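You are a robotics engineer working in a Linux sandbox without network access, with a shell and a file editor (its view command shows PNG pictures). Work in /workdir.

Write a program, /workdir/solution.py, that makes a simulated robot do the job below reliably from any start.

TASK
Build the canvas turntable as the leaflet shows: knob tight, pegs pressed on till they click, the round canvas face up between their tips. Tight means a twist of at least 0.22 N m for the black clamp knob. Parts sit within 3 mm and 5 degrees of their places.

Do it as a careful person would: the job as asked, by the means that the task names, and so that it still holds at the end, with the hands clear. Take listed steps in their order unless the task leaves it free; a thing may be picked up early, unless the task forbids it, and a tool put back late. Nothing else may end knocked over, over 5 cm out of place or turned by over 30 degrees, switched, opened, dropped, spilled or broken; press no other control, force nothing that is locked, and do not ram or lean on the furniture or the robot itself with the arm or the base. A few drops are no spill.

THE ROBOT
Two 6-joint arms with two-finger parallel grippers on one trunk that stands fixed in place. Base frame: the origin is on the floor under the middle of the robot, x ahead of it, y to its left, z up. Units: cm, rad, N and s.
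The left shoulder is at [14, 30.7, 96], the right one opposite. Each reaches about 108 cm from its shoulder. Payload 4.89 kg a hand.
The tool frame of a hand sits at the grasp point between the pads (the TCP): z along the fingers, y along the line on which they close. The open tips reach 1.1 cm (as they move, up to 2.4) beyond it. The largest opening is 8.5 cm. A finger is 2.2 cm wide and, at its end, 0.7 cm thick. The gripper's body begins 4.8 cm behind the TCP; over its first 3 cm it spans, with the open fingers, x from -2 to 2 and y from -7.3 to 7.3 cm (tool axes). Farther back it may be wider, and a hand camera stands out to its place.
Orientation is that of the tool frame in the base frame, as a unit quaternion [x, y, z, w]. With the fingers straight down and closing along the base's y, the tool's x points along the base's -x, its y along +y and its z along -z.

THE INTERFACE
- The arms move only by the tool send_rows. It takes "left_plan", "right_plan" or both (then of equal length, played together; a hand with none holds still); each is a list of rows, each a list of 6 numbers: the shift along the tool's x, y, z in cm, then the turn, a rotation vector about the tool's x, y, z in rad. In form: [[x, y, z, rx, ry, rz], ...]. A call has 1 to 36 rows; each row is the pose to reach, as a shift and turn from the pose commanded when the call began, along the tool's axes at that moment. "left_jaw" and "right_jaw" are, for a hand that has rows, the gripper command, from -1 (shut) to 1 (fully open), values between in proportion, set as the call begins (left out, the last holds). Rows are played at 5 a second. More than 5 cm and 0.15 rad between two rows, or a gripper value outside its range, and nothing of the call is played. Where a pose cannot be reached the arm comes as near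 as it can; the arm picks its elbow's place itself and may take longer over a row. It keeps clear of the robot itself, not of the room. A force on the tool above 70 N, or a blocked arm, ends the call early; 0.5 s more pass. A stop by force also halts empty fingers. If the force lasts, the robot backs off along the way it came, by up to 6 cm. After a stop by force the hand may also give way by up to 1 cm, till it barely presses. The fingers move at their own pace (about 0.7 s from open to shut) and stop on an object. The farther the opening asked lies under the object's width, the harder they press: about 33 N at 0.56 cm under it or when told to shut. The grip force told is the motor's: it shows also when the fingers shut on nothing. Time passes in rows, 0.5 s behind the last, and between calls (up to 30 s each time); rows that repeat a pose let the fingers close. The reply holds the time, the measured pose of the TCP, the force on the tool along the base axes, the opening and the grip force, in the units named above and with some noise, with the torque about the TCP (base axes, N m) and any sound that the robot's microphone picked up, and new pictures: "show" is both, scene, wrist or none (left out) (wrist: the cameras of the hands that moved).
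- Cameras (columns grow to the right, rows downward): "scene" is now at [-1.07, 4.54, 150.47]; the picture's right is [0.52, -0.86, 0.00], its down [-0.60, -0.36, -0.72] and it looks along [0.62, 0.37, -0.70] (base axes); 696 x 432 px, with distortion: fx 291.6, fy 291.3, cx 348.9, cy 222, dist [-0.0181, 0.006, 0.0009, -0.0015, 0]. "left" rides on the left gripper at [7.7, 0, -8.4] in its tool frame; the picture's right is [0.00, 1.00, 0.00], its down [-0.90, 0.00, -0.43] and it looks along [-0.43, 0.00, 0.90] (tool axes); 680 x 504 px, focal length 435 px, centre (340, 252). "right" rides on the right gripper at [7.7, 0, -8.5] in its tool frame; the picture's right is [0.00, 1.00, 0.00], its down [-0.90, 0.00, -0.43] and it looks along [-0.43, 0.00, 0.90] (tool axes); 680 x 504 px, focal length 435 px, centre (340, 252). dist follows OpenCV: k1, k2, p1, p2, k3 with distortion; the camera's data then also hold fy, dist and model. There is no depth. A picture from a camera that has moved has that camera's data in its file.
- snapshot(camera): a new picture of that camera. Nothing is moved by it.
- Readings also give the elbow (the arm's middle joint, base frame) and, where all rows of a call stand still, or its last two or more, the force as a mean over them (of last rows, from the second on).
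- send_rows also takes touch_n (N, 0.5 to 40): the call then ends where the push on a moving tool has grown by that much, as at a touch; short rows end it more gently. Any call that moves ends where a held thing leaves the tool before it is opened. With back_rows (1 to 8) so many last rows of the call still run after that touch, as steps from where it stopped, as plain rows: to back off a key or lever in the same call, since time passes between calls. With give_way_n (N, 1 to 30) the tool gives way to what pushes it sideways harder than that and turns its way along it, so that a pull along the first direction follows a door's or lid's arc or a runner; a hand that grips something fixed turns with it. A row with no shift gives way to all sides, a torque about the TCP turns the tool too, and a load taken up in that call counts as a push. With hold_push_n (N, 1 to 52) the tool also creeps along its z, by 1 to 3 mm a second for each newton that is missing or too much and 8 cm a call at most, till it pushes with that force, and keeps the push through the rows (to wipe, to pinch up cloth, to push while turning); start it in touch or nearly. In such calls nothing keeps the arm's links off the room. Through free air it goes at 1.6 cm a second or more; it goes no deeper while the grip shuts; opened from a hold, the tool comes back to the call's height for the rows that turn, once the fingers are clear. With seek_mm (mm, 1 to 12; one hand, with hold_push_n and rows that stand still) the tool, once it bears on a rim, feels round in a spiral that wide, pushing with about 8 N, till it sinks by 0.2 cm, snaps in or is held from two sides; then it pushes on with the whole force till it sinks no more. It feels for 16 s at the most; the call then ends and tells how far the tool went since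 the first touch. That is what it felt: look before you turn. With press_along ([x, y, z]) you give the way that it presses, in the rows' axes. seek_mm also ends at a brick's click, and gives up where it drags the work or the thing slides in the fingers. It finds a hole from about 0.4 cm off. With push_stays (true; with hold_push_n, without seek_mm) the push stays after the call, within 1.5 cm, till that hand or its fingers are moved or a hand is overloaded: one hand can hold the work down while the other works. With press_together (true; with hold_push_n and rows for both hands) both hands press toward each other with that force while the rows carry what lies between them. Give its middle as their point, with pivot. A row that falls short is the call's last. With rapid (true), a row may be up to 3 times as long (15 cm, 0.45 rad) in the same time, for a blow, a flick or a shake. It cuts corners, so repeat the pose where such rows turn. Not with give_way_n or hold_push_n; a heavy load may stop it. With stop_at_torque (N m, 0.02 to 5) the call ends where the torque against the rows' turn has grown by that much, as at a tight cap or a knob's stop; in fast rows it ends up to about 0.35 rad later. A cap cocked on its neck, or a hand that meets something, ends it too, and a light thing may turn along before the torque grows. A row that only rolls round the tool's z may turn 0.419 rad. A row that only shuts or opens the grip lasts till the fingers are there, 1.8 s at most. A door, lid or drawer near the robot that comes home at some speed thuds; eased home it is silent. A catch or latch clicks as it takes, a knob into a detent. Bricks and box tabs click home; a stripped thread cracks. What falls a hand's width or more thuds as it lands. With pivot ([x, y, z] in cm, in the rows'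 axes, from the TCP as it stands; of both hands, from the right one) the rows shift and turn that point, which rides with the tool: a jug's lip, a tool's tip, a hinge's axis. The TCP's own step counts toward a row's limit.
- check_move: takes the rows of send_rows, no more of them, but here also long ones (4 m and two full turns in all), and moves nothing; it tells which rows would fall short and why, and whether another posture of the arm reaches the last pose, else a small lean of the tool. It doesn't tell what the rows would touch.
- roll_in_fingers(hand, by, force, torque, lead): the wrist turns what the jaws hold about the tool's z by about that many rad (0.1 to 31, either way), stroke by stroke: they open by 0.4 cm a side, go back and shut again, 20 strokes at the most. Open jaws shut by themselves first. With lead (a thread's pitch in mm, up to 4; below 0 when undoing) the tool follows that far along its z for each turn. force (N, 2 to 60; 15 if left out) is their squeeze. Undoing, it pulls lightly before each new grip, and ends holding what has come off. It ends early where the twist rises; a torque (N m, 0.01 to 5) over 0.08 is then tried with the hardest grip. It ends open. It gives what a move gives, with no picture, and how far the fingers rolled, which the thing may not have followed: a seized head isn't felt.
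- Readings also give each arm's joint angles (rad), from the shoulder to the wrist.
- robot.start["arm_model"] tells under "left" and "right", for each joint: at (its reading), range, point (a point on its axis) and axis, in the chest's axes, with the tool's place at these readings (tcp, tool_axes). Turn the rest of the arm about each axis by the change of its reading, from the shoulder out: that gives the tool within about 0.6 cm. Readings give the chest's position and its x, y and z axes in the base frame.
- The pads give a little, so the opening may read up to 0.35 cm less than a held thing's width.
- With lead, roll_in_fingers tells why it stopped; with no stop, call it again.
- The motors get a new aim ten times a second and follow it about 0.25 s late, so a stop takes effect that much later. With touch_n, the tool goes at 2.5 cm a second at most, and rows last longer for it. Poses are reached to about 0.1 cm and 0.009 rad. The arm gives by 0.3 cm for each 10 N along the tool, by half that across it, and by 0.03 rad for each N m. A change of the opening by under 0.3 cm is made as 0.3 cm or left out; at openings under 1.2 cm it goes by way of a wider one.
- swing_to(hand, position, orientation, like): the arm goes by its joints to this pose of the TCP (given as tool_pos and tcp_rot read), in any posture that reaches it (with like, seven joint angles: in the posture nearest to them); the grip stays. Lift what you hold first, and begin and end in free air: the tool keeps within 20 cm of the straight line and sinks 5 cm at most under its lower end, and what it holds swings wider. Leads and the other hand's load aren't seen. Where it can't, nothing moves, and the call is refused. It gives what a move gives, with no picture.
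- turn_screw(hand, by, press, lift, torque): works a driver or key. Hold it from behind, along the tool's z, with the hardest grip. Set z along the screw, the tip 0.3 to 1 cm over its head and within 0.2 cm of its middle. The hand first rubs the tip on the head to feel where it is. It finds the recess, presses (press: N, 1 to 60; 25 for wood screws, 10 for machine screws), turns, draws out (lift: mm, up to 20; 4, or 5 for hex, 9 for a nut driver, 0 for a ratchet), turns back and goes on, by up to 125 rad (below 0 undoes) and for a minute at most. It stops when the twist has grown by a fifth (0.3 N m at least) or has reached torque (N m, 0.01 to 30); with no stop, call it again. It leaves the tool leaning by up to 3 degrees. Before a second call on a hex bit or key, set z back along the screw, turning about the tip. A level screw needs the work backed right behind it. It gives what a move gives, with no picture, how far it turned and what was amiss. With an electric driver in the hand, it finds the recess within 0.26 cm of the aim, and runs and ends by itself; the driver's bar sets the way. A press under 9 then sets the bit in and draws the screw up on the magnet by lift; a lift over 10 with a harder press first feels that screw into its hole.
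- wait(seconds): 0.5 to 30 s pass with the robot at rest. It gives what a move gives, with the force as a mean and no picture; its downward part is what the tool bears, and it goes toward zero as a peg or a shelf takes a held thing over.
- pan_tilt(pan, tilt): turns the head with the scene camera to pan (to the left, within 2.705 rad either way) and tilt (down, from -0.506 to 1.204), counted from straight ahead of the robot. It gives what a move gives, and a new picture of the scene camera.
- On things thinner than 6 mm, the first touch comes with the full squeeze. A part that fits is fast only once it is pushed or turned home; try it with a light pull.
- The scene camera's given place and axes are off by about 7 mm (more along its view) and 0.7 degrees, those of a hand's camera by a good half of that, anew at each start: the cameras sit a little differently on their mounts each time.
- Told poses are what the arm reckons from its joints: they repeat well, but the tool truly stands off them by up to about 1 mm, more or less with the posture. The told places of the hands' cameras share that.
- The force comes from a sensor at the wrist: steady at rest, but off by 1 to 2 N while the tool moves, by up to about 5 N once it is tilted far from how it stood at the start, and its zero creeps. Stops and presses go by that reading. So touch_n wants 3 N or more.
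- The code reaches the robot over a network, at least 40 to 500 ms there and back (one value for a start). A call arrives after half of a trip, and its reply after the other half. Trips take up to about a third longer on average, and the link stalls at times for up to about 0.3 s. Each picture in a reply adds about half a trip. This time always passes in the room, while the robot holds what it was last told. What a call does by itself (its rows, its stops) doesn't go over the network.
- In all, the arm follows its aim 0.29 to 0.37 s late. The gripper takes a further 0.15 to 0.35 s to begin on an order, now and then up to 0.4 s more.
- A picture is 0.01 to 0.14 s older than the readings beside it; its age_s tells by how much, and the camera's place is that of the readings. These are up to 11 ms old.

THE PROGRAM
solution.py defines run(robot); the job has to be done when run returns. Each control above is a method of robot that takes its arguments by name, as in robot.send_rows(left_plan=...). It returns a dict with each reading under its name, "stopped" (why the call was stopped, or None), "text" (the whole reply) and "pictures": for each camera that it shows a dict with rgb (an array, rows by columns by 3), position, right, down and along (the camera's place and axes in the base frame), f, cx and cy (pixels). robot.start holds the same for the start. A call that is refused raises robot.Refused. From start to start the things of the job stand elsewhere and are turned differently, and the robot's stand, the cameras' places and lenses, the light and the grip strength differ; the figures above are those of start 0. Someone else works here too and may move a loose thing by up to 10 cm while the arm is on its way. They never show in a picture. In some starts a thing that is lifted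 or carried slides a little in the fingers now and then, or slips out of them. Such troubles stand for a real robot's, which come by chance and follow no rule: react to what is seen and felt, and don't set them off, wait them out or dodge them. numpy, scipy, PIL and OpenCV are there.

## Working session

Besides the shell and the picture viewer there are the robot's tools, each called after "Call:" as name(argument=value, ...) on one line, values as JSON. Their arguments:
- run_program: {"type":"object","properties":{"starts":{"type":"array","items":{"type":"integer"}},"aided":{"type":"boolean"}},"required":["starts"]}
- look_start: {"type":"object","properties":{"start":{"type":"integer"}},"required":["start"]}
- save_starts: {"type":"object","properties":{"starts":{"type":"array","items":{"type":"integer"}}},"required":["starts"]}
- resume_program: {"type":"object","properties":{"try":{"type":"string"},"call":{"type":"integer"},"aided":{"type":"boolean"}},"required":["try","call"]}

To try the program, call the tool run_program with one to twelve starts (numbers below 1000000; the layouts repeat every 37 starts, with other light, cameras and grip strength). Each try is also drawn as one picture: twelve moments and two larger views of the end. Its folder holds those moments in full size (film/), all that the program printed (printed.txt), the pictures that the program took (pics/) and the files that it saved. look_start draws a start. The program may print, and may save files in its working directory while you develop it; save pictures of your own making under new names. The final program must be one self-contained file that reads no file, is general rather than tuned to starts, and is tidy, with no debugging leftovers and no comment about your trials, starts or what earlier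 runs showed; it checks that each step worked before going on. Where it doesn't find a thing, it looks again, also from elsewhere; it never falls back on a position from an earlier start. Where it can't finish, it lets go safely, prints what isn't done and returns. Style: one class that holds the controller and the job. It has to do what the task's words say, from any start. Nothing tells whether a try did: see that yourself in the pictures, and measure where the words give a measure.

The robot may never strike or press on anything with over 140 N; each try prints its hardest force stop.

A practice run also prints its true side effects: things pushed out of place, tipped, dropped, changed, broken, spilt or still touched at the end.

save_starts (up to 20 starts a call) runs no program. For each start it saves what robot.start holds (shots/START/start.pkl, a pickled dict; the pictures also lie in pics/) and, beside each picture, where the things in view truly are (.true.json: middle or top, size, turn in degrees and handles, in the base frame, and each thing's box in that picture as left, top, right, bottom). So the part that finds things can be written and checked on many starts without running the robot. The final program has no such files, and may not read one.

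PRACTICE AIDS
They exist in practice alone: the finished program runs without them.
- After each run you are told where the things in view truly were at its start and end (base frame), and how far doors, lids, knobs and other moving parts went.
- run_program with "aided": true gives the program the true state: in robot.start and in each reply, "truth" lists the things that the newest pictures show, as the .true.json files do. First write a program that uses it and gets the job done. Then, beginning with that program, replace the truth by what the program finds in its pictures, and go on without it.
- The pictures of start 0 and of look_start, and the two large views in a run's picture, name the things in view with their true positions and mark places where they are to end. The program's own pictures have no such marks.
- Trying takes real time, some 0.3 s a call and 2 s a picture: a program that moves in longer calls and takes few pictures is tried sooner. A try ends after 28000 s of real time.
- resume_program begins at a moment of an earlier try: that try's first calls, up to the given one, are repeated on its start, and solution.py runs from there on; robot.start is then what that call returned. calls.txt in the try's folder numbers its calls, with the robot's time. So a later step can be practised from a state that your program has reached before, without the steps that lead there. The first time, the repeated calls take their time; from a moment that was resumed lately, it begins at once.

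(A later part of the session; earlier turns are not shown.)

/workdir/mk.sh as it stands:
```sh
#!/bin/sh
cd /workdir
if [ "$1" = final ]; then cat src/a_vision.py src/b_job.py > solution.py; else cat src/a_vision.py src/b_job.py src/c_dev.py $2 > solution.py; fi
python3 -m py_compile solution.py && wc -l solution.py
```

```bash
cd /workdir && cat src/c_dev.py; cat dev/t.sh; ls runs
```

```text
# ---- development harness (not part of the final program)
import pickle, time, traceback, sys
np.set_printoptions(precision=2, suppress=True, linewidth=200)
LOG = []; OUT = open('trace.txt', 'w'); STATE = {}
def say(*a):
    print(*a, file=OUT); OUT.flush()
def where():
    f = sys._getframe(2); names = []
    while f:
        if f.f_code.co_name in TurntableBuilder.__dict__ and f.f_code.co_name not in ('send', 'play', 'look', 'build'): names.append(f.f_code.co_name)
        f = f.f_back
    return '<'.join(names[:3])
class Proxy:
    def __init__(s, r): s.r = r; s.start = r.start; s.Refused = r.Refused; s.n = 0; s.last = r.start; s.out = open('log.pk', 'wb')
    def __getattr__(s, name):
        def call(**kw):
            s.n += 1
            if s.n > STATE.get('max', 1500): raise KeyboardInterrupt
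            x = getattr(s.r, name)(**kw); w = where()
            if name == 'snapshot':
                pic = dict(x['pictures'][kw['camera']]); pic['png'] = cv2.imencode('.png', pic.pop('rgb'))[1]
                b = STATE['b']
                pickle.dump(dict(n=s.n, where=w, pic=pic, truth=x.get('truth'), opening=s.last['left_opening'], state={k: v for k, v in b.__dict__.items() if k not in ('robot', 'reading')}), s.out); s.out.flush()
                STATE['truth'] = x.get('truth'); say(f'#{s.n} LOOK {w}')
            else:
                s.last = x; h = 'right' if 'right_plan' in kw else 'left'
                ex = [l[:110] for l in x['text'].split('\n') if not l.startswith(('left_', 'right_', 'chest', 'head ', 'clock', 'left joints', 'right joints'))]
                op = {k: (round(v, 2) if isinstance(v, float) else v) for k, v in kw.items() if not k.endswith('plan') and k not in ('press_along', 'position', 'orientation', 'like')}
                say(f"#{s.n} t{x['clock']} {w} n{len(kw.get(h+'_plan', []))} {op or ''} {h[0]}{x[h+'_tool_pos']} F{x[h+'_ft_force']} Mz{x[h+'_moment'][2]} w{x[h+'_opening']} j7 {x[h+'_joint angles'][6]}", *ex)
                b = STATE.get('b')
                if b and b.held and b.held.name == 'canvas':
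                    p = pose_of(x['left_tool_pos'], Rotation.from_quat(x['left_tcp_rot']).as_matrix()) @ b.held.grip
                    say('      carried', short(p), 'stand', b.stand[:2, 3])
            return x
        return call
def short(v):
    if isinstance(v, np.ndarray) and v.shape == (4, 4): return f'P{v[:3,3]} yaw{np.degrees(yaw_of(v)):.1f} tilt{np.degrees(min(tilt_of(v),np.pi-tilt_of(v))):.1f}'
    if isinstance(v, (tuple, list)): return '(' + ' '.join(short(x) for x in v) + ')'
    if isinstance(v, SimpleNamespace): return '~'
    if isinstance(v, float): return f'{v:.2f}'
    return str(v)
FITS = []
_fit = fit
def fit(*a, **k):
    r = _fit(*a, **k); FITS.append(r[1]); return r
def tr(name):
    t = STATE.get('truth') or []
    return [(x['centre'], x['yaw'], x['tilt']) for x in t if x['name'].endswith(' ' + name)]
def spy(name, extra=None):
    f = getattr(TurntableBuilder, name)
    def g(self, *a, **k):
        n = len(FITS); r = f(self, *a, **k)
        say('   ', name, short(a), '->', short(r), 'sup', np.array(FITS[n:][-4:]), extra(self, a, r) if extra else '')
        return r
    setattr(TurntableBuilder, name, g)
def grip_info(s, a, r):
    g = s.held.grip; p = a[0].tool @ g; t = min(tr(s.held.name) or [([0, 0, 0],)], key=lambda x: np.linalg.norm(x[0] - p[:3, 3]))
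    return f'grip {g[:3,3]} tilt {np.degrees(g[:3,2]).round(1)[:2] if s.held.name!="canvas" else np.degrees(g[:3,2]).round(1)[::2]} at {p[:3,3]} true {t}'
spy('measure_grip', grip_info); spy('follow', lambda s, a, r: f'{short(s.stand)} true {tr("foot")} {tr("platter") if s.has("platter") else ""}')
spy('find', lambda s, a, r: min(tr(a[0]) or [([0, 0, 0],)], key=lambda x: np.linalg.norm(x[0] - r[:3, 3])))
spy('target'); spy('work_down', lambda s, a, r: round(s.carried[2, 3], 2)); spy('seated', lambda s, a, r: tr(a[0][0])); spy('grasp'); spy('pick_canvas'); spy('best_grasp'); spy('make_room'); spy('level_platter', lambda s, a, r: tr('peg')); spy('shift_canvas'); spy('set_down'); spy('canvas_offset', lambda s, a, r: (tr('canvas'), tr('peg')))
spy('calibrate', lambda s, a, r: f'{s.mount[:3,3]} {np.degrees(Rotation.from_matrix(s.mount[:3,:3]).as_rotvec())}')
spy('survey', lambda s, a, r: {k: [p[:3, 3].round(1).tolist() for p in v] for k, v in s.loose.items()})
def summary(name):
    f = getattr(TurntableBuilder, name)
    def g(self, *a):
        r = f(self, *a); line = f"{a[0] if a else 'canvas'}{'' if r else ' FAILED'}@{self.robot.n}"; say('=====', line); print(line, end=' ')
        pickle.dump({k: v for k, v in self.__dict__.items() if k not in ('robot', 'reading')}, open(f'state{self.robot.n}.pkl', 'wb'))
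        return r
    setattr(TurntableBuilder, name, g)
summary('attempt')
_init = TurntableBuilder.__init__
def __init(self, robot):
    _init(self, robot); STATE['b'] = self
TurntableBuilder.__init__ = __init
_run = run
def run(robot):
    try: _run(Proxy(robot))
    except BaseException: say(traceback.format_exc()); print(traceback.format_exc()[-600:])
DEFAULTS = {'blocked': [], 'canvas_aim': np.zeros(3)}
#!/bin/sh
# compact trace: t.sh RUN [from-pattern] [to-pattern]
awk -v a="${2:-.}" -v b="${3:-ZZZZ}" '$0~a{f=1} f{print} f&&$0~b{exit}' runs/$1/trace.txt | grep -v "LOOK\|follow\|target\|ease_off\|carried P" | sed 's/stopped in row [0-9]* (left hand)/STOP/; s/<add<attempt//; s/the force on the tool changed.*//; s/ j7 [-0-9.]*//; s/sup \[[^]]*\]//; s/left hand out of reach, approached as far as the arm can/OOR/; s/ t[0-9.]* / /' | cut -c1-170
002_start1
004_start0
005_start0
006_start0
007_start0
008_start0
009_start0
010_start0
011_start0
012_start38
012_start42
012_start47
012_start51
012_start58
012_start63
012_start68
012_start72
013_start38
013_start42
013_start47
013_start51
014_start39
014_start40
014_start41
014_start43
014_start44
014_start45
014_start46
014_start47
014_start48
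014_start49
014_start50
014_start51
015_start51
016_start41
016_start45
016_start49
016_start51
017_start51
018_start51
019_start51
020_start41
020_start52
020_start53
020_start54
020_start55
020_start56
020_start57
020_start59
021_start57
022_start41
023_start41
```

```bash
cd /workdir && ./mk.sh dev && mkdir -p bak/src24 && cp src/*.py bak/src24/
```

```text
1694 solution.py
```

Call:
run_program(starts=[57,60,61,62,64,65,66,67], aided=true)

```text
start 57: the program ran to its end; ended at 854 s after 349 calls; force stops 0; side effects: none; picture: runs/024_start57/film.png
truly, at the start (base frame, cm): turntable foot middle [60.2, 54.5, 77.2], turned -58.0 degrees; bronze thrust washer middle [41.5, 81.5, 75.9], turned -45.0 degrees; ball bearing middle [72.6, 33.5, 75.4], turned -47.0 degrees; aluminium platter middle [50.9, 73.5, 78.7], turned -25.0 degrees; purple turntable arm middle [31.1, 70.1, 76.6], turned 45.0 degrees; purple turntable arm middle [34.9, 66.2, 76.6], turned -135.0 degrees; purple turntable arm middle [38.7, 62.4, 76.6], turned -135.0 degrees; purple turntable arm middle [42.5, 58.6, 76.6], turned 45.0 degrees; yellow clamp ring middle [77.9, 27.8, 75.5], turned -47.0 degrees; round blank canvas middle [88.3, 35.8, 79.7], turned -47.0 degrees; black clamp knob middle [83.8, 21.4, 75.8], turned -47.0 degrees; orange canvas peg middle [67.7, 27.8, 77.2], turned -47.0 degrees; orange canvas peg middle [71.4, 23.8, 77.2], turned -47.0 degrees; orange canvas peg middle [75.0, 19.8, 77.2], turned -47.0 degrees; orange canvas peg middle [78.7, 15.9, 77.2], turned -47.0 degrees; arm board middle [42.8, 70.3, 75.4], turned -45.0 degrees
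truly, at the end (base frame, cm): turntable foot middle [59.7, 53.3, 77.2], turned -58.0 degrees; aluminium platter middle [59.7, 53.2, 81.4], turned -29.0 degrees; purple turntable arm middle [64.7, 50.5, 82.1], turned -29.0 degrees; purple turntable arm middle [54.8, 55.9, 82.1], turned 151.0 degrees; purple turntable arm middle [57.0, 48.2, 82.1], turned -117.0 degrees; purple turntable arm middle [62.5, 58.2, 82.1], turned 60.0 degrees; yellow clamp ring middle [59.7, 53.2, 82.6], turned -46.0 degrees; round blank canvas middle [88.3, 35.8, 79.7], turned -47.0 degrees; black clamp knob middle [59.7, 53.2, 84.1], turned 41.0 degrees; orange canvas peg middle [63.8, 60.3, 84.4], turned 34.0 degrees; orange canvas peg middle [67.5, 27.8, 77.2], turned -30.0 degrees; orange canvas peg middle [53.1, 58.9, 75.2], turned -38.0 degrees; orange canvas peg middle [78.7, 15.9, 77.2], turned -47.0 degrees; turntable leaflet middle [90.6, 69.0, 87.3], turned -42.0 degrees; arm board middle [42.8, 70.4, 75.4], turned -45.0 degrees; canvas board middle [82.7, 30.7, 76.4], turned -47.0 degrees
truly, parts that move: berry bottle lid turns from 0 (shut) to 150 (open) degrees: 0 at the start, 0 to 0 on the way, 0 at the end; violet bottle lid turns from 0 (shut) to 150 (open) degrees: 0 at the start, 0 to 0 on the way, 0 at the end; teal card tray front wall turns from 90 (shut) to 0 (open) degrees: 0 at the start, 0 to 0 on the way, 0 at the end
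washer@36 bearing@55 platter@71 arm@87 arm@103 The arm slipped from the fingers.
arm FAILED@110 arm@128 arm@145 ring@161 knob@219 peg@240 The peg slipped from the fingers.
peg FAILED@249 The peg slipped from the fingers.
peg FAILED@274 peg FAILED@288 peg FAILED@317 peg FAILED@337 Stopped: the peg isn't to be found. Not done: peg, peg, peg, canvas.

start 60: the program ran to its end; ended at 643 s after 322 calls; force stops 0; side effects: none; picture: runs/024_start60/film.png
truly, at the start (base frame, cm): turntable foot middle [66.7, 51.0, 77.2], turned -67.0 degrees; bronze thrust washer middle [42.3, 80.9, 75.9], turned -41.0 degrees; ball bearing middle [72.5, 33.5, 75.4], turned -45.0 degrees; aluminium platter middle [52.2, 73.5, 78.7], turned -21.0 degrees; purple turntable arm middle [32.6, 68.7, 76.6], turned 49.0 degrees; purple turntable arm middle [36.7, 65.2, 76.6], turned -131.0 degrees; purple turntable arm middle [40.8, 61.6, 76.6], turned -131.0 degrees; purple turntable arm middle [44.8, 58.1, 76.6], turned 49.0 degrees; yellow clamp ring middle [78.0, 28.0, 75.5], turned -45.0 degrees; round blank canvas middle [88.1, 36.2, 79.7], turned -45.0 degrees; black clamp knob middle [84.1, 21.8, 75.8], turned -45.0 degrees; orange canvas peg middle [67.8, 27.6, 77.2], turned -45.0 degrees; orange canvas peg middle [71.6, 23.8, 77.2], turned -45.0 degrees; orange canvas peg middle [75.4, 19.9, 77.2], turned -45.0 degrees; orange canvas peg middle [79.2, 16.1, 77.2], turned -45.0 degrees; arm board middle [44.3, 69.8, 75.4], turned -41.0 degrees
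truly, at the end (base frame, cm): turntable foot middle [66.7, 51.0, 77.2], turned -67.0 degrees; aluminium platter middle [66.7, 51.0, 81.4], turned -35.0 degrees; purple turntable arm middle [62.1, 54.3, 82.1], turned 145.0 degrees; purple turntable arm middle [63.4, 46.4, 82.1], turned -123.0 degrees; round blank canvas middle [66.7, 50.9, 86.6], turned -62.0 degrees; orange canvas peg middle [71.5, 57.8, 84.4], turned 25.0 degrees; orange canvas peg middle [60.0, 55.8, 84.4], turned -62.0 degrees; orange canvas peg middle [62.1, 44.2, 84.4], turned 16.0 degrees; orange canvas peg middle [73.4, 46.2, 84.4], turned -71.0 degrees; turntable leaflet middle [88.6, 70.1, 87.3], turned -52.0 degrees; canvas board middle [82.8, 31.0, 76.4], turned -45.0 degrees
washer@36 bearing@52 platter@68 arm@84 arm@100 arm@116 arm@132 ring@148 knob@207 peg@229 peg@251 peg@272 peg@294 canvas@322 The turntable is built.

start 61: the program ran to its end; ended at 738 s after 340 calls; force stops 0; side effects: none; picture: runs/024_start61/film.png
truly, at the start (base frame, cm): turntable foot middle [66.4, 46.9, 77.2], turned -46.0 degrees; bronze thrust washer middle [41.5, 81.5, 75.9], turned -45.0 degrees; ball bearing middle [72.8, 32.5, 75.4], turned -45.0 degrees; aluminium platter middle [50.9, 73.5, 78.7], turned -25.0 degrees; purple turntable arm middle [31.0, 70.1, 76.6], turned 45.0 degrees; purple turntable arm middle [34.9, 66.3, 76.6], turned -135.0 degrees; purple turntable arm middle [38.7, 62.4, 76.6], turned -135.0 degrees; purple turntable arm middle [42.5, 58.6, 76.6], turned 45.0 degrees; yellow clamp ring middle [78.3, 27.0, 75.5], turned -45.0 degrees; round blank canvas middle [88.4, 35.4, 79.7], turned -45.0 degrees; black clamp knob middle [84.5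, 20.9, 75.8], turned -45.0 degrees; orange canvas peg middle [68.2, 26.6, 77.2], turned -45.0 degrees; orange canvas peg middle [72.0, 22.8, 77.2], turned -45.0 degrees; orange canvas peg middle [75.8, 19.0, 77.2], turned -45.0 degrees; orange canvas peg middle [79.6, 15.1, 77.2], turned -45.0 degrees; arm board middle [42.8, 70.4, 75.4], turned -45.0 degrees
truly, at the end (base frame, cm): turntable foot middle [66.4, 46.9, 77.2], turned -46.0 degrees; aluminium platter middle [66.4, 46.9, 81.4], turned -32.0 degrees; purple turntable arm middle [63.5, 42.0, 82.1], turned -119.0 degrees; purple turntable arm middle [61.6, 49.9, 82.1], turned 149.0 degrees; round blank canvas middle [66.5, 46.9, 86.6], turned -58.0 degrees; orange canvas peg middle [70.8, 53.9, 84.4], turned 31.0 degrees; orange canvas peg middle [59.4, 51.2, 84.4], turned -56.0 degrees; orange canvas peg middle [62.2, 39.8, 84.4], turned 20.0 degrees; orange canvas peg middle [73.4, 42.6, 84.4], turned -68.0 degrees; turntable leaflet middle [90.3, 68.0, 87.3], turned -39.0 degrees; canvas board middle [83.1, 30.1, 76.4], turned -45.0 degrees
truly, parts that move: berry bottle lid turns from 0 (shut) to 150 (open) degrees: 0 at the start, 0 to 0 on the way, 0 at the end; violet bottle lid turns from 0 (shut) to 150 (open) degrees: 0 at the start, 0 to 0 on the way, 0 at the end
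washer@38 bearing@58 platter@85 arm@101 arm@121 arm@137 arm@153 ring@169 knob@227 peg@249 peg@270 peg@291 peg@313 canvas@340 The turntable is built.

start 62: the program ran to its end; ended at 646 s after 328 calls; force stops 0; side effects: none; picture: runs/024_start62/film.png
truly, at the start (base frame, cm): turntable foot middle [61.5, 46.1, 77.2], turned -43.0 degrees; bronze thrust washer middle [42.2, 80.7, 75.9], turned -41.0 degrees; ball bearing middle [71.7, 32.8, 75.4], turned -45.0 degrees; aluminium platter middle [52.2, 73.5, 78.7], turned -21.0 degrees; purple turntable arm middle [32.7, 68.5, 76.6], turned 49.0 degrees; purple turntable arm middle [36.8, 65.0, 76.6], turned -131.0 degrees; purple turntable arm middle [40.8, 61.5, 76.6], turned -131.0 degrees; purple turntable arm middle [44.9, 58.0, 76.6], turned 49.0 degrees; yellow clamp ring middle [77.2, 27.3, 75.5], turned -45.0 degrees; round blank canvas middle [87.3, 35.6, 79.7], turned -45.0 degrees; black clamp knob middle [83.3, 21.1, 75.8], turned -45.0 degrees; orange canvas peg middle [67.0, 26.9, 77.2], turned -45.0 degrees; orange canvas peg middle [70.8, 23.0, 77.2], turned -45.0 degrees; orange canvas peg middle [74.6, 19.2, 77.2], turned -45.0 degrees; orange canvas peg middle [78.5, 15.4, 77.2], turned -45.0 degrees; arm board middle [44.3, 69.7, 75.4], turned -41.0 degrees
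truly, at the end (base frame, cm): turntable foot middle [61.5, 46.1, 77.2], turned -43.0 degrees; aluminium platter middle [61.5, 46.1, 81.4], turned -36.0 degrees; purple turntable arm middle [56.9, 49.4, 82.1], turned 144.0 degrees; purple turntable arm middle [58.2, 41.5, 82.1], turned -124.0 degrees; round blank canvas middle [61.6, 46.1, 86.6], turned -63.0 degrees; orange canvas peg middle [66.3, 52.8, 84.4], turned 27.0 degrees; orange canvas peg middle [54.8, 50.9, 84.4], turned -61.0 degrees; orange canvas peg middle [56.8, 39.3, 84.4], turned 16.0 degrees; orange canvas peg middle [68.2, 41.3, 84.4], turned -72.0 degrees; canvas board middle [82.0, 30.3, 76.4], turned -45.0 degrees; turntable leaflet middle [84.2, 73.1, 87.3], turned -45.0 degrees
truly, parts that move: berry bottle lid turns from 0 (shut) to 150 (open) degrees: 0 at the start, 0 to 0 on the way, 0 at the end; violet bottle lid turns from 0 (shut) to 150 (open) degrees: 0 at the start, 0 to 0 on the way, 0 at the end
washer@36 bearing@57 platter@73 arm@89 arm@105 arm@121 arm@137 ring FAILED@141 ring@159 knob@217 peg@239 peg@258 peg@279 peg@300 canvas@328 The turntable is built.

start 64: the program ran to its end; ended at 636 s after 323 calls; force stops 0; side effects: none; picture: runs/024_start64/film.png
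truly, at the start (base frame, cm): turntable foot middle [61.1, 53.8, 77.2], turned -81.0 degrees; bronze thrust washer middle [41.5, 81.5, 75.9], turned -45.0 degrees; ball bearing middle [72.7, 32.4, 75.4], turned -44.0 degrees; aluminium platter middle [50.9, 73.5, 78.7], turned -25.0 degrees; purple turntable arm middle [31.1, 70.1, 76.6], turned 45.0 degrees; purple turntable arm middle [34.9, 66.2, 76.6], turned -135.0 degrees; purple turntable arm middle [38.7, 62.4, 76.6], turned -135.0 degrees; purple turntable arm middle [42.5, 58.6, 76.6], turned 45.0 degrees; yellow clamp ring middle [78.3, 27.0, 75.5], turned -44.0 degrees; round blank canvas middle [88.2, 35.4, 79.7], turned -44.0 degrees; black clamp knob middle [84.5, 20.9, 75.8], turned -44.0 degrees; orange canvas peg middle [68.1, 26.4, 77.2], turned -44.0 degrees; orange canvas peg middle [72.0, 22.6, 77.2], turned -44.0 degrees; orange canvas peg middle [75.8, 18.9, 77.2], turned -44.0 degrees; orange canvas peg middle [79.7, 15.1, 77.2], turned -44.0 degrees; arm board middle [42.8, 70.3, 75.4], turned -45.0 degrees
truly, at the end (base frame, cm): turntable foot middle [61.1, 53.8, 77.2], turned -81.0 degrees; aluminium platter middle [61.1, 53.8, 81.4], turned -33.0 degrees; purple turntable arm middle [65.8, 50.7, 82.1], turned -33.0 degrees; purple turntable arm middle [56.4, 56.9, 82.1], turned 147.0 degrees; purple turntable arm middle [58.0, 49.0, 82.1], turned -121.0 degrees; round blank canvas middle [61.2, 53.9, 86.6], turned -60.0 degrees; orange canvas peg middle [65.6, 60.7, 84.4], turned 30.0 degrees; orange canvas peg middle [54.2, 58.3, 84.4], turned -57.0 degrees; orange canvas peg middle [56.7, 46.8, 84.4], turned 20.0 degrees; orange canvas peg middle [68.0, 49.2, 84.4], turned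 -68.0 degrees; turntable leaflet middle [87.3, 68.4, 87.3], turned -41.0 degrees; arm board middle [42.8, 70.3, 75.4], turned -45.0 degrees
truly, parts that move: berry bottle lid turns from 0 (shut) to 150 (open) degrees: 0 at the start, 0 to 0 on the way, 0 at the end; violet bottle lid turns from 0 (shut) to 150 (open) degrees: 0 at the start, 0 to 0 on the way, 0 at the end
washer@38 bearing@57 platter@73 arm@89 arm@105 arm@121 arm@137 ring@153 knob@210 peg@232 peg@253 peg@274 peg@296 canvas@323 The turntable is built.

start 65: the program ran to its end; ended at 662 s after 329 calls; force stops 0; side effects: none; picture: runs/024_start65/film.png
truly, at the start (base frame, cm): turntable foot middle [63.0, 53.5, 77.2], turned -36.0 degrees; bronze thrust washer middle [41.5, 80.9, 75.9], turned -43.0 degrees; ball bearing middle [74.4, 33.9, 75.4], turned -49.0 degrees; aluminium platter middle [51.2, 73.3, 78.7], turned -23.0 degrees; purple turntable arm middle [31.5, 69.1, 76.6], turned 47.0 degrees; purple turntable arm middle [35.4, 65.4, 76.6], turned -133.0 degrees; purple turntable arm middle [39.4, 61.7, 76.6], turned -133.0 degrees; purple turntable arm middle [43.3, 58.1, 76.6], turned 47.0 degrees; yellow clamp ring middle [79.5, 28.0, 75.5], turned -49.0 degrees; round blank canvas middle [90.2, 35.6, 79.7], turned -49.0 degrees; black clamp knob middle [85.2, 21.4, 75.8], turned -49.0 degrees; orange canvas peg middle [69.4, 28.3, 77.2], turned -49.0 degrees; orange canvas peg middle [72.9, 24.2, 77.2], turned -49.0 degrees; orange canvas peg middle [76.4, 20.2, 77.2], turned -49.0 degrees; orange canvas peg middle [80.0, 16.1, 77.2], turned -49.0 degrees; arm board middle [43.2, 69.8, 75.4], turned -43.0 degrees
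truly, at the end (base frame, cm): turntable foot middle [63.0, 53.5, 77.2], turned -36.0 degrees; aluminium platter middle [63.0, 53.5, 81.4], turned -33.0 degrees; purple turntable arm middle [58.3, 56.6, 82.1], turned 147.0 degrees; purple turntable arm middle [59.9, 48.8, 82.1], turned -121.0 degrees; round blank canvas middle [62.9, 53.6, 86.6], turned -59.0 degrees; orange canvas peg middle [67.5, 60.4, 84.4], turned 23.0 degrees; orange canvas peg middle [56.1, 58.1, 84.4], turned -64.0 degrees; orange canvas peg middle [58.6, 46.5, 84.4], turned 29.0 degrees; orange canvas peg middle [69.9, 49.1, 84.4], turned -73.0 degrees; turntable leaflet middle [90.2, 68.6, 87.3], turned -47.0 degrees; arm board middle [43.2, 69.8, 75.4], turned -43.0 degrees; canvas board middle [84.5, 30.7, 76.4], turned -49.0 degrees
truly, parts that move: berry bottle lid turns from 0 (shut) to 150 (open) degrees: 0 at the start, 0 to 0 on the way, 0 at the end
washer@36 bearing@57 platter@75 arm@91 arm@110 arm@126 arm@142 ring@158 knob@215 peg@237 peg@258 peg@279 peg@301 canvas@329 The turntable is built.

start 66: the program ran to its end; ended at 657 s after 322 calls; force stops 0; side effects: none; picture: runs/024_start66/film.png
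truly, at the start (base frame, cm): turntable foot middle [57.6, 51.4, 77.2], turned -34.0 degrees; bronze thrust washer middle [41.5, 81.5, 75.9], turned -45.0 degrees; ball bearing middle [70.9, 32.0, 75.4], turned -43.0 degrees; aluminium platter middle [50.9, 73.5, 78.7], turned -25.0 degrees; purple turntable arm middle [31.0, 70.1, 76.6], turned 45.0 degrees; purple turntable arm middle [34.9, 66.3, 76.6], turned -135.0 degrees; purple turntable arm middle [38.7, 62.4, 76.6], turned -135.0 degrees; purple turntable arm middle [42.5, 58.6, 76.6], turned 45.0 degrees; yellow clamp ring middle [76.6, 26.7, 75.5], turned -43.0 degrees; round blank canvas middle [86.3, 35.5, 79.7], turned -43.0 degrees; black clamp knob middle [83.0, 20.8, 75.8], turned -43.0 degrees; orange canvas peg middle [66.5, 25.9, 77.2], turned -43.0 degrees; orange canvas peg middle [70.4, 22.3, 77.2], turned -43.0 degrees; orange canvas peg middle [74.4, 18.6, 77.2], turned -43.0 degrees; orange canvas peg middle [78.3, 14.9, 77.2], turned -43.0 degrees; arm board middle [42.8, 70.4, 75.4], turned -45.0 degrees
truly, at the end (base frame, cm): turntable foot middle [57.6, 51.4, 77.2], turned -34.0 degrees; aluminium platter middle [57.5, 51.4, 81.4], turned -33.0 degrees; purple turntable arm middle [62.3, 48.3, 82.1], turned -33.0 degrees; purple turntable arm middle [52.8, 54.5, 82.1], turned 148.0 degrees; purple turntable arm middle [54.5, 46.6, 82.1], turned -120.0 degrees; round blank canvas middle [57.6, 51.3, 86.6], turned -59.0 degrees; orange canvas peg middle [62.0, 58.3, 84.4], turned 33.0 degrees; orange canvas peg middle [50.6, 55.8, 84.4], turned -71.0 degrees; orange canvas peg middle [53.2, 44.4, 84.4], turned 22.0 degrees; orange canvas peg middle [64.4, 46.9, 84.4], turned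 -65.0 degrees; turntable leaflet middle [88.2, 66.5, 87.3], turned -45.0 degrees; arm board middle [42.8, 70.4, 75.4], turned -45.0 degrees; canvas board middle [81.2, 30.0, 76.4], turned -43.0 degrees
truly, parts that move: gold bottle lid turns from 0 (shut) to 150 (open) degrees: 0 at the start, 0 to 0 on the way, 0 at the end; berry bottle lid turns from 0 (shut) to 150 (open) degrees: 0 at the start, 0 to 0 on the way, 0 at the end
washer@38 bearing@54 platter@70 arm@86 arm@102 arm@118 arm@134 ring@150 knob@209 peg@231 peg@251 peg@271 peg@293 canvas@322 The turntable is built.

start 67: the program ran to its end; ended at 856 s after 435 calls; force stops 0; side effects: none; picture: runs/024_start67/film.png
truly, at the start (base frame, cm): turntable foot middle [59.8, 49.8, 77.2], turned -58.0 degrees; ball bearing middle [73.7, 33.3, 75.4], turned -51.0 degrees; aluminium platter middle [50.8, 73.8, 78.7], turned -23.0 degrees; purple turntable arm middle [31.1, 69.6, 76.6], turned 47.0 degrees; purple turntable arm middle [35.0, 65.9, 76.6], turned -133.0 degrees; purple turntable arm middle [39.0, 62.2, 76.6], turned -133.0 degrees; purple turntable arm middle [43.0, 58.5, 76.6], turned 47.0 degrees; yellow clamp ring middle [78.7, 27.3, 75.5], turned -51.0 degrees; round blank canvas middle [89.5, 34.6, 79.7], turned -51.0 degrees; black clamp knob middle [84.2, 20.5, 75.8], turned -51.0 degrees; orange canvas peg middle [68.5, 27.8, 77.2], turned -51.0 degrees; orange canvas peg middle [71.9, 23.7, 77.2], turned -51.0 degrees; orange canvas peg middle [75.4, 19.5, 77.2], turned -51.0 degrees; orange canvas peg middle [78.8, 15.3, 77.2], turned -51.0 degrees; arm board middle [42.8, 70.3, 75.4], turned -43.0 degrees
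truly, at the end (base frame, cm): turntable foot middle [65.4, 47.3, 77.2], turned -54.0 degrees; aluminium platter middle [65.4, 47.3, 81.4], turned -26.0 degrees; purple turntable arm middle [70.6, 44.8, 82.1], turned -26.0 degrees; purple turntable arm middle [60.3, 49.9, 82.1], turned 153.0 degrees; purple turntable arm middle [63.0, 42.3, 82.1], turned -115.0 degrees; round blank canvas middle [65.5, 47.3, 86.6], turned -54.0 degrees; orange canvas peg middle [69.1, 54.7, 84.4], turned 29.0 degrees; orange canvas peg middle [58.0, 51.1, 84.4], turned -59.0 degrees; orange canvas peg middle [61.9, 39.9, 84.4], turned 34.0 degrees; orange canvas peg middle [67.6, 28.0, 76.1], turned 12.0 degrees; turntable leaflet middle [91.0, 68.4, 87.3], turned -37.0 degrees; canvas board middle [83.7, 29.8, 76.4], turned -51.0 degrees
truly, parts that move: teal bottle lid turns from 0 (shut) to 150 (open) degrees: 0 at the start, 0 to 0 on the way, 0 at the end
washer@36 bearing@52 platter@68 arm@84 arm@100 arm@116 arm@132 ring@148 knob@206 peg@228 peg@247 peg@268 The peg slipped from the fingers.
peg FAILED@291 peg FAILED@326 peg FAILED@354 The peg slipped from the fingers.
peg FAILED@379 peg@408 canvas@435 The turntable is built.
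```

```bash
cd /workdir && dev/t.sh 024_start67 'peg@268' 'peg@408' | cut -c1-200 | head -150
```

```text
===== peg@268
    best_grasp (peg P[78.84 15.23 74.76] yaw0.0 tilt0.0) -> (P[78.84 15.23 78.12] yaw169.7 tilt0.0 2.00)  
#269 travel<find<grasp n14 {'left_jaw': -0.11} l[80.93, 14.7, 87.28] F[-0.2, -0.4, 0.8] Mz0.02 w3.85
    find (peg) -> P[78.8 15.3 74.9] yaw0.0 tilt0.0  ([78.8, 15.3, 77.2], -51.0, 0)
    best_grasp (peg P[78.8 15.3 74.9] yaw0.0 tilt0.0) -> (P[78.8  15.3  78.26] yaw169.7 tilt0.0 2.00)  
#271 travel<grasp<add n9 {'left_jaw': -0.11} l[78.82, 15.33, 81.8] F[-0.9, -0.2, 0.9] Mz0.01 w3.85
#273 move<grasp<add n10 {'touch_n': 5} l[78.76, 15.29, 78.24] F[-0.2, -0.2, 0.8] Mz0.01 w3.85
#274 set_opening<close_on<grasp n1 {'left_jaw': -1.0} l[78.76, 15.28, 78.25] F[-0.3, -0.1, 1.3] Mz0.01 w2.37
    grasp (peg) -> True  
#275 move n6  l[78.73, 15.28, 82.26] F[-0.6, -0.5, -0.4] Mz0.0 w2.37
    measure_grip (~) -> True  grip [-0.06 -0.    3.35] tilt [-0.1 -0.3] at [78.79 15.28 78.89] true ([78.8, 15.3, 81.3], -51.0, 0)
#277 travel<look_at_turntable<thread n15  l[65.49, 45.93, 94.85] F[-0.1, -0.8, -0.2] Mz0.02 w2.37
    measure_grip (~) -> True  grip [-0.06  0.    3.35] tilt [-0.1 -0.3] at [65.53 45.94 91.48] true ([65.5, 46.0, 93.8], -74.0, 1)
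#279 move<thread<add n6 {'touch_n': 8} l[66.69, 45.28, 86.84] F[-0.4, -0.5, 0.8] Mz0.05 w2.37
    measure_grip (~) -> True  grip [-0.05  0.01  3.35] tilt [-0.1 -0.3] at [66.72 45.27 83.47] true ([66.7, 45.3, 85.8], -74.0, 0)
#281 thread n16 {'touch_n': 4} l[66.76, 45.26, 86.07] F[-0.2, -0.1, 2.3] Mz0.02 w2.37 STOP: 
#282 push<work_down<add n5 {'hold_push_n': 10} l[66.84, 45.17, 85.73] F[3.3, -1.6, 5.9] Mz0.03 w2.37
    work_down (peg) -> True  82.38
#283 push<click_peg<add n6 {'hold_push_n': 28} l[67.07, 45.27, 85.11] F[2.6, -0.7, 25.0] Mz0.03 w2.37
#288 set_opening<release<click_peg n1 {'left_jaw': -0.11} l[66.84, 45.15, 85.25] F[-0.4, -0.2, 0.6] Mz0.03 w3.8
#289 move<click_peg<add n6  l[66.82, 45.14, 88.87] F[-0.2, -0.1, 0.0] Mz0.01 w3.8
#290 set_opening<close_on<click_peg n1 {'left_jaw': -1.0} l[66.87, 45.12, 89.04] F[0.5, -0.5, 3.8] Mz0.01 w0.0
#291 push<click_peg<add n6 {'hold_push_n': 28} l[67.27, 45.08, 88.5] F[1.6, -0.3, 20.7] Mz0.04 w0.0 heard: snap
===== peg FAILED@291
#292 travel<overlook<find n14 {'left_jaw': 1.0} l[67.82, 45.67, 109.14] F[0.3, -0.3, -0.5] Mz-0.01 w8.53
#293 travel<overlook<find n3 {'left_jaw': 1.0} l[67.91, 45.71, 110.19] F[-0.8, 0.1, -0.3] Mz0.03 w8.53
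    best_grasp (peg P[67.79 46.6  74.91] yaw0.0 tilt0.0) -> (P[67.79 46.6  78.27] yaw-28.3 tilt0.0 0.83)  
#295 travel<find<grasp n21 {'left_jaw': -0.11} l[66.03, 47.59, 87.63] F[1.2, -1.2, 4.8] Mz0.06 w3.8
    find (peg) -> P[67.26 45.59 82.  ] yaw-60.0 tilt0.0  ([67.2, 45.6, 84.0], -73.0, 1)
    best_grasp (peg P[67.26 45.59 82.  ] yaw-60.0 tilt0.0) -> (P[67.26 45.59 85.36] yaw-164.1 tilt0.0 1.12)  
#297 travel<grasp<add n23 {'left_jaw': -0.11} l[67.13, 45.66, 88.72] F[-0.2, 0.2, 0.9] Mz0.01 w3.77
#299 move<grasp<add n9 {'touch_n': 5} l[67.04, 45.77, 85.31] F[-0.3, -0.1, 1.1] Mz0.03 w3.77
#300 set_opening<close_on<grasp n1 {'left_jaw': -1.0} l[67.05, 45.77, 85.32] F[0.2, -0.5, 1.1] Mz0.03 w2.39
    grasp (peg) -> True  
#301 move n6  l[66.81, 45.86, 88.95] F[-3.6, 1.9, -19.6] Mz-0.06 w2.39
    measure_grip (~) -> True  grip [-0.08 -0.03  3.33] tilt [7.3 0.9] at [66.88 45.83 85.59] true ([66.6, 45.8, 88.0], -73.0, 7)
#303 travel<look_at_turntable<thread n11  l[65.74, 45.92, 95.16] F[-0.4, -0.1, -0.1] Mz0.01 w2.39 heard: pop
    measure_grip (~) -> True  grip [-0.42 -0.04  3.62] tilt [13.3  0.7] at [66.09 45.68 91.5 ] true ([65.5, 46.2, 94.0], -123.0, 15)
#305 travel<look_at_turntable<thread n3  l[65.94, 41.93, 94.78] F[-0.3, 0.1, 0.4] Mz0.01 w2.39
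    measure_grip (~) -> True  grip [-0.42 -0.04  3.62] tilt [13.3  0.7] at [66.28 41.69 91.14] true ([65.6, 42.2, 93.7], -124.0, 15)
#307 move<thread<add n15 {'touch_n': 8} l[63.15, 40.68, 88.9] F[1.4, 1.0, 3.0] Mz0.02 w2.39 STOP: 
#308 move n5  l[63.13, 40.66, 91.86] F[-0.5, 0.3, -1.2] Mz0.02 w2.39
#309 travel<look_at_turntable<thread n8  l[64.84, 45.91, 94.78] F[-0.2, -0.5, 0.5] Mz-0.01 w2.39
    measure_grip (~) -> True  grip [-0.42 -0.04  3.62] tilt [13.3  0.7] at [65.07 46.31 91.15] true ([64.7, 45.6, 93.7], -24.0, 15)
#311 travel<look_at_turntable<thread n3  l[64.58, 45.97, 94.74] F[-0.1, -1.1, 0.5] Mz0.01 w2.39
    measure_grip (~) -> True  grip [-0.42 -0.04  3.62] tilt [13.3  0.7] at [64.82 46.35 91.12] true ([64.4, 45.7, 93.6], -24.0, 15)
#313 move<thread<add n6 {'touch_n': 8} l[62.53, 41.39, 88.91] F[0.3, -0.1, 1.1] Mz0.02 w2.39 STOP: 
#314 move n5  l[62.51, 41.55, 91.87] F[-0.4, 0.0, -0.7] Mz0.0 w2.39
#315 travel<look_at_turntable<thread n5  l[64.83, 45.89, 94.74] F[-0.7, 0.0, -0.1] Mz0.0 w2.39
    measure_grip (~) -> True  grip [-0.42 -0.04  3.62] tilt [13.3  0.7] at [65.03 46.24 91.12] true ([64.6, 45.6, 93.6], -28.0, 15)
#317 move<thread<add n6 {'touch_n': 8} l[62.7, 41.44, 88.9] F[0.1, -0.4, 1.9] Mz0.02 w2.39 STOP: 
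#318 move n5  l[62.61, 41.48, 91.82] F[-0.3, 0.3, -0.7] Mz0.01 w2.39
#319 travel<look_at_turntable<thread n5  l[64.81, 45.97, 94.81] F[-0.6, -0.5, 0.2] Mz0.01 w2.39
    measure_grip (~) -> True  grip [-0.41 -0.03  3.62] tilt [13.3  0.7] at [65.02 46.36 91.17] true ([64.6, 45.7, 93.7], -27.0, 15)
#321 move<thread<add n7 {'touch_n': 8} l[62.73, 41.35, 88.9] F[-0.2, 0.0, 1.6] Mz0.02 w2.39 STOP: 
#322 move n5  l[62.67, 41.43, 91.83] F[-0.3, 0.1, -0.8] Mz0.0 w2.39
#323 travel<set_down<add n16  l[68.95, 27.76, 81.52] F[-0.4, 0.3, 0.2] Mz0.05 w2.39
#324 move<set_down<add n14 {'touch_n': 4} l[68.87, 27.82, 78.26] F[-0.4, -0.2, 1.1] Mz0.04 w2.39 STOP: 
#325 set_opening<release<set_down n1 {'left_jaw': -0.11} l[68.87, 27.82, 78.26] F[-0.4, -0.4, 0.5] Mz0.04 w3.85
#326 move<set_down<add n6  l[70.07, 27.8, 83.12] F[-0.3, 0.2, -0.1] Mz0.01 w3.85
    set_down () -> None  
===== peg FAILED@326
    best_grasp (peg P[68.49 27.81 74.87] yaw0.0 tilt0.0) -> (P[68.49 27.81 78.23] yaw179.2 tilt0.0 2.00)  
#327 travel<find<grasp n9 {'left_jaw': -0.11} l[70.68, 27.76, 87.4] F[0.0, -0.5, 1.0] Mz0.03 w3.85
    find (peg) -> P[68.27 27.9  74.9 ] yaw0.0 tilt0.0  ([68.3, 27.9, 77.2], -89.0, 0)
    best_grasp (peg P[68.27 27.9  74.9 ] yaw0.0 tilt0.0) -> (P[68.27 27.9  78.26] yaw179.3 tilt0.0 2.00)  
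#329 travel<grasp<add n9 {'left_jaw': -0.11} l[68.28, 27.85, 81.73] F[-0.4, -0.2, 1.0] Mz0.01 w3.85
#331 move<grasp<add n10 {'touch_n': 5} l[68.34, 27.84, 78.27] F[-0.1, -0.2, 0.8] Mz0.02 w3.85
#332 set_opening<close_on<grasp n1 {'left_jaw': -1.0} l[68.34, 27.84, 78.29] F[-0.1, -0.2, 1.6] Mz0.03 w2.39
    grasp (peg) -> True  
#333 move n6  l[68.27, 27.88, 82.24] F[-0.4, -0.5, -0.1] Mz0.0 w2.39
    measure_grip (~) -> True  grip [ 0.02 -0.02  3.47] tilt [-0.4  0.2] at [68.28 27.88 78.76] true ([68.2, 27.9, 81.2], -89.0, 0)
#335 travel<look_at_turntable<thread n15  l[64.81, 46.01, 94.72] F[0.2, 0.0, 0.5] Mz0.0 w2.39
    measure_grip (~) -> True  grip [ 0.02 -0.01  3.47] tilt [-0.4  0.2] at [64.83 46.01 91.25] true ([64.8, 46.0, 93.7], -25.0, 0)
#337 move<thread<add n7 {'touch_n': 8} l[62.53, 41.13, 88.83] F[-0.5, 0.0, 1.5] Mz0.03 w2.39 STOP: 
#338 move n5  l[62.49, 41.16, 91.81] F[-0.3, -0.4, 0.2] Mz0.01 w2.39
#339 travel<look_at_turntable<thread n5  l[64.78, 45.9, 94.76] F[-0.6, -0.5, 0.1] Mz0.0 w2.39
    measure_grip (~) -> True  grip [ 0.02 -0.01  3.47] tilt [-0.4  0.2] at [64.76 45.87 91.27] true ([64.7, 45.9, 93.7], -25.0, 1)
#341 move<thread<add n7 {'touch_n': 8} l[62.48, 41.17, 88.86] F[-0.3, -0.6, 1.7] Mz0.01 w2.39 STOP: 
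#342 move n5  l[62.5, 41.26, 91.82] F[0.1, 0.3, -0.2] Mz0.0 w2.39
#343 travel<look_at_turntable<thread n5  l[64.77, 45.86, 94.77] F[-0.4, -0.2, 0.4] Mz0.0 w2.39
    measure_grip (~) -> True  grip [ 0.02 -0.01  3.47] tilt [-0.4  0.2] at [64.76 45.84 91.3 ] true ([64.7, 45.8, 93.7], -24.0, 0)
#345 move<thread<add n7 {'touch_n': 8} l[62.59, 41.16, 88.79] F[-0.2, -0.1, 2.2] Mz0.0 w2.39 STOP: 
#346 move n5  l[62.56, 41.19, 91.75] F[-0.4, -0.2, -0.3] Mz-0.01 w2.39
#347 travel<look_at_turntable<thread n5  l[64.75, 46.0, 94.71] F[-0.5, -0.2, 0.5] Mz0.02 w2.39
    measure_grip (~) -> True  grip [ 0.02 -0.01  3.47] tilt [-0.4  0.2] at [64.71 45.99 91.27] true ([64.7, 46.0, 93.7], -24.0, 0)
#349 move<thread<add n7 {'touch_n': 8} l[62.59, 41.04, 88.8] F[-0.5, -0.2, 2.1] Mz0.02 w2.39 STOP: 
#350 move n5  l[62.55, 41.12, 91.76] F[-0.2, 0.0, -0.6] Mz-0.01 w2.39
#351 travel<set_down<add n16  l[68.42, 27.85, 81.27] F[-0.4, 0.0, 0.7] Mz0.0 w2.37
#352 move<set_down<add n14 {'touch_n': 4} l[68.49, 27.79, 78.31] F[-1.1, -0.4, 1.8] Mz0.01 w2.37 STOP: 
#353 set_opening<release<set_down n1 {'left_jaw': -0.11} l[68.49, 27.79, 78.31] F[-1.1, -0.1, 1.1] Mz0.01 w3.8
#354 move<set_down<add n6  l[68.45, 27.8, 83.26] F[-0.4, 0.3, 0.2] Mz0.02 w3.85
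    set_down () -> None  
===== peg FAILED@354
    best_grasp (peg P[68.49 27.81 74.87] yaw-0.0 tilt0.0) -> (P[68.49 27.81 78.23] yaw179.2 tilt0.0 2.00)  
#355 travel<find<grasp n8 {'left_jaw': -0.11} l[70.67, 27.75, 87.46] F[-0.5, 0.1, 0.7] Mz0.02 w3.8
    find (peg) -> P[68.41 27.79 74.9 ] yaw0.0 tilt0.0  ([68.4, 27.8, 77.2], -84.0, 0)
    best_grasp (peg P[68.41 27.79 74.9 ] yaw0.0 tilt0.0) -> (P[68.41 27.79 78.26] yaw179.2 tilt0.0 2.00)  
#357 travel<grasp<add n9 {'left_jaw': -0.11} l[68.42, 27.77, 81.8] F[-0.8, -0.4, 1.0] Mz0.02 w3.8
#359 move<grasp<add n10 {'touch_n': 5} l[68.43, 27.79, 78.22] F[-0.1, 0.0, 0.8] Mz0.04 w3.8
#360 set_opening<close_on<grasp n1 {'left_jaw': -1.0} l[68.43, 27.78, 78.24] F[0.0, 0.0, 0.8] Mz0.05 w2.37
    grasp (peg) -> True  
#361 move n6  l[68.4, 27.78, 82.25] F[-0.4, 0.0, -0.1] Mz0.0 w2.37
    measure_grip (~) -> True  grip [-0.05 -0.01  3.41] tilt [ 0.3 -0.1] at [68.45 27.78 78.8 ] true ([68.4, 27.8, 81.2], -84.0, 0)
#363 travel<look_at_turntable<thread n15  l[64.67, 45.94, 94.71] F[-0.4, -0.4, 0.3] Mz0.0 w2.37
    measure_grip (~) -> True  grip [-0.06 -0.    3.41] tilt [ 0.3 -0.1] at [64.69 46.02 91.3 ] true ([64.6, 45.9, 93.7], -19.0, 0)
#365 move<thread<add n7 {'touch_n': 8} l[62.5, 40.92, 88.75] F[-0.8, 0.1, 1.7] Mz0.03 w2.37 STOP: 
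#366 move n5  l[62.48, 40.98, 91.7] F[-0.8, 0.4, -0.6] Mz-0.01 w2.37
#367 travel<look_at_turntable<thread n5  l[64.74, 45.92, 94.75] F[-0.6, -0.9, 0.1] Mz0.0 w2.37
    measure_grip (~) -> True  grip [-0.06 -0.    3.41] tilt [ 0.3 -0.1] at [64.77 45.99 91.31] true ([64.7, 45.9, 93.7], -19.0, 0)
#369 move<thread<add n7 {'touch_n': 8} l[62.52, 40.88, 88.79] F[-0.4, 0.0, 2.7] Mz0.01 w2.37 STOP: 
#370 move n5  l[62.51, 40.99, 91.66] F[-0.6, -0.1, -0.1] Mz0.01 w2.37
#371 travel<look_at_turntable<thread n5  l[64.76, 45.88, 94.78] F[-1.2, 0.0, -0.4] Mz0.02 w2.37
    measure_grip (~) -> True  grip [-0.06 -0.    3.41] tilt [ 0.3 -0.1] at [64.78 45.93 91.34] true ([64.7, 45.9, 93.8], -19.0, 0)
#373 move<thread<add n7 {'touch_n': 8} l[62.47, 40.99, 88.77] F[-0.7, -0.3, 1.8] Mz0.01 w2.37 STOP: 
#374 move n5  l[62.48, 41.05, 91.72] F[-0.4, 0.1, -0.5] Mz0.0 w2.37
#375 travel<look_at_turntable<thread n5  l[64.76, 45.9, 94.78] F[-0.8, -0.5, -0.1] Mz0.02 w2.37
    measure_grip (~) -> True  grip [-0.06 -0.    3.41] tilt [ 0.3 -0.1] at [64.79 46.   91.35] true ([64.7, 45.9, 93.8], -19.0, 1)
#377 move<thread<add n7 {'touch_n': 8} l[62.49, 40.98, 88.76] F[-0.4, 0.0, 1.9] Mz0.01 w2.37 STOP: 
#378 move n5  l[62.4, 41.06, 91.7] F[-0.7, 0.2, -0.2] Mz0.01 w2.37
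#379 travel<set_down<add n16  l[68.49, 27.83, 92.01] F[-0.8, 0.1, 0.5] Mz0.01 w0.0 heard: thud STOP: the held thing left the tool; the commanded pose is now the measured 
===== peg FAILED@379
#380 travel<overlook<find n7 {'left_jaw': 1.0} l[69.29, 28.14, 110.23] F[-0.8, -0.1, -0.2] Mz0.02 w8.53
    best_grasp (peg P[61.87 39.73 81.72] yaw-120.0 tilt2.5) -> (P[61.77 39.63 85.08] yaw-136.2 tilt2.5 0.91)  
#382 travel<find<grasp n8 {'left_jaw': -0.11} l[63.49, 41.14, 94.21] F[0.0, -0.5, 0.5] Mz0.02 w3.8
#384 travel<find<grasp n6 {'left_jaw': -0.11} l[65.23, 42.27, 87.44] F[0.0, -0.4, 1.1] Mz0.01 w3.8
#386 travel<find<grasp n15 {'left_jaw': -0.11} l[63.71, 38.61, 94.62] F[-0.6, 0.0, 0.5] Mz0.02 w3.8
    find (peg) -> P[61.73 39.57 82.  ] yaw150.1 tilt0.0  ([61.8, 39.6, 84.3], 35.0, 2)
    best_grasp (peg P[61.73 39.57 82.  ] yaw150.1 tilt0.0) -> (P[61.73 39.57 85.36] yaw-123.7 tilt0.0 1.25)  
#388 travel<grasp<add n15 {'left_jaw': -0.11} l[61.7, 39.54, 88.84] F[-0.4, 0.5, 1.0] Mz0.01 w3.8
#390 move<grasp<add n10 {'touch_n': 5} l[61.77, 39.57, 85.33] F[-0.6, -0.1, 0.5] Mz0.04 w3.8
#391 set_opening<close_on<grasp n1 {'left_jaw': -1.0} l[61.78, 39.57, 85.34] F[-0.6, 0.0, 0.9] Mz0.03 w2.37
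    grasp (peg) -> True  
    work_down (peg) -> True  81.92
#392 push<click_peg<add n6 {'hold_push_n': 28} l[61.83, 39.25, 84.74] F[-4.0, -5.0, 27.7] Mz0.08 w2.37
#396 set_opening<release<click_peg n1 {'left_jaw': -0.11} l[61.71, 39.45, 84.8] F[-0.1, 0.5, 0.4] Mz0.01 w3.8
#397 move<click_peg<add n6  l[61.78, 39.55, 88.39] F[-0.6, 0.4, -0.3] Mz0.01 w3.8
#398 set_opening<close_on<click_peg n1 {'left_jaw': -1.0} l[61.78, 39.55, 88.39] F[-0.6, 0.8, -0.1] Mz0.01 w1.09
#399 push<click_peg<add n6 {'hold_push_n': 28} l[61.7, 39.06, 87.77] F[-4.3, -8.0, 27.5] Mz0.03 w1.09
#400 push<click_peg<add n6 {'hold_push_n': 40} l[61.82, 38.98, 87.57] F[-5.0, -7.5, 39.8] Mz0.08 w1.09
#401 push<click_peg<add n6 {'hold_push_n': 50} l[61.83, 38.94, 87.49] F[-6.6, -10.5, 51.3] Mz0.05 w1.09
#406 set_opening<release<add n1 {'left_jaw': -0.6} l[61.74, 39.33, 87.77] F[-0.5, -0.4, 2.6] Mz0.01 w1.56
#407 travel<seated<add n10  l[66.01, 44.33, 94.65] F[-1.2, 0.2, 0.6] Mz-0.01 w1.56
    seated ((peg 8.00 8.30 5.50)) -> True  [([69.1, 54.7, 84.4], 29.0, 1), ([58.0, 51.0, 84.4], -59.0, 0), ([61.9, 39.9, 84.4], 34.0, 1), ([67.6, 28.0, 76.1], 12.0, 90)]
===== peg@408
```

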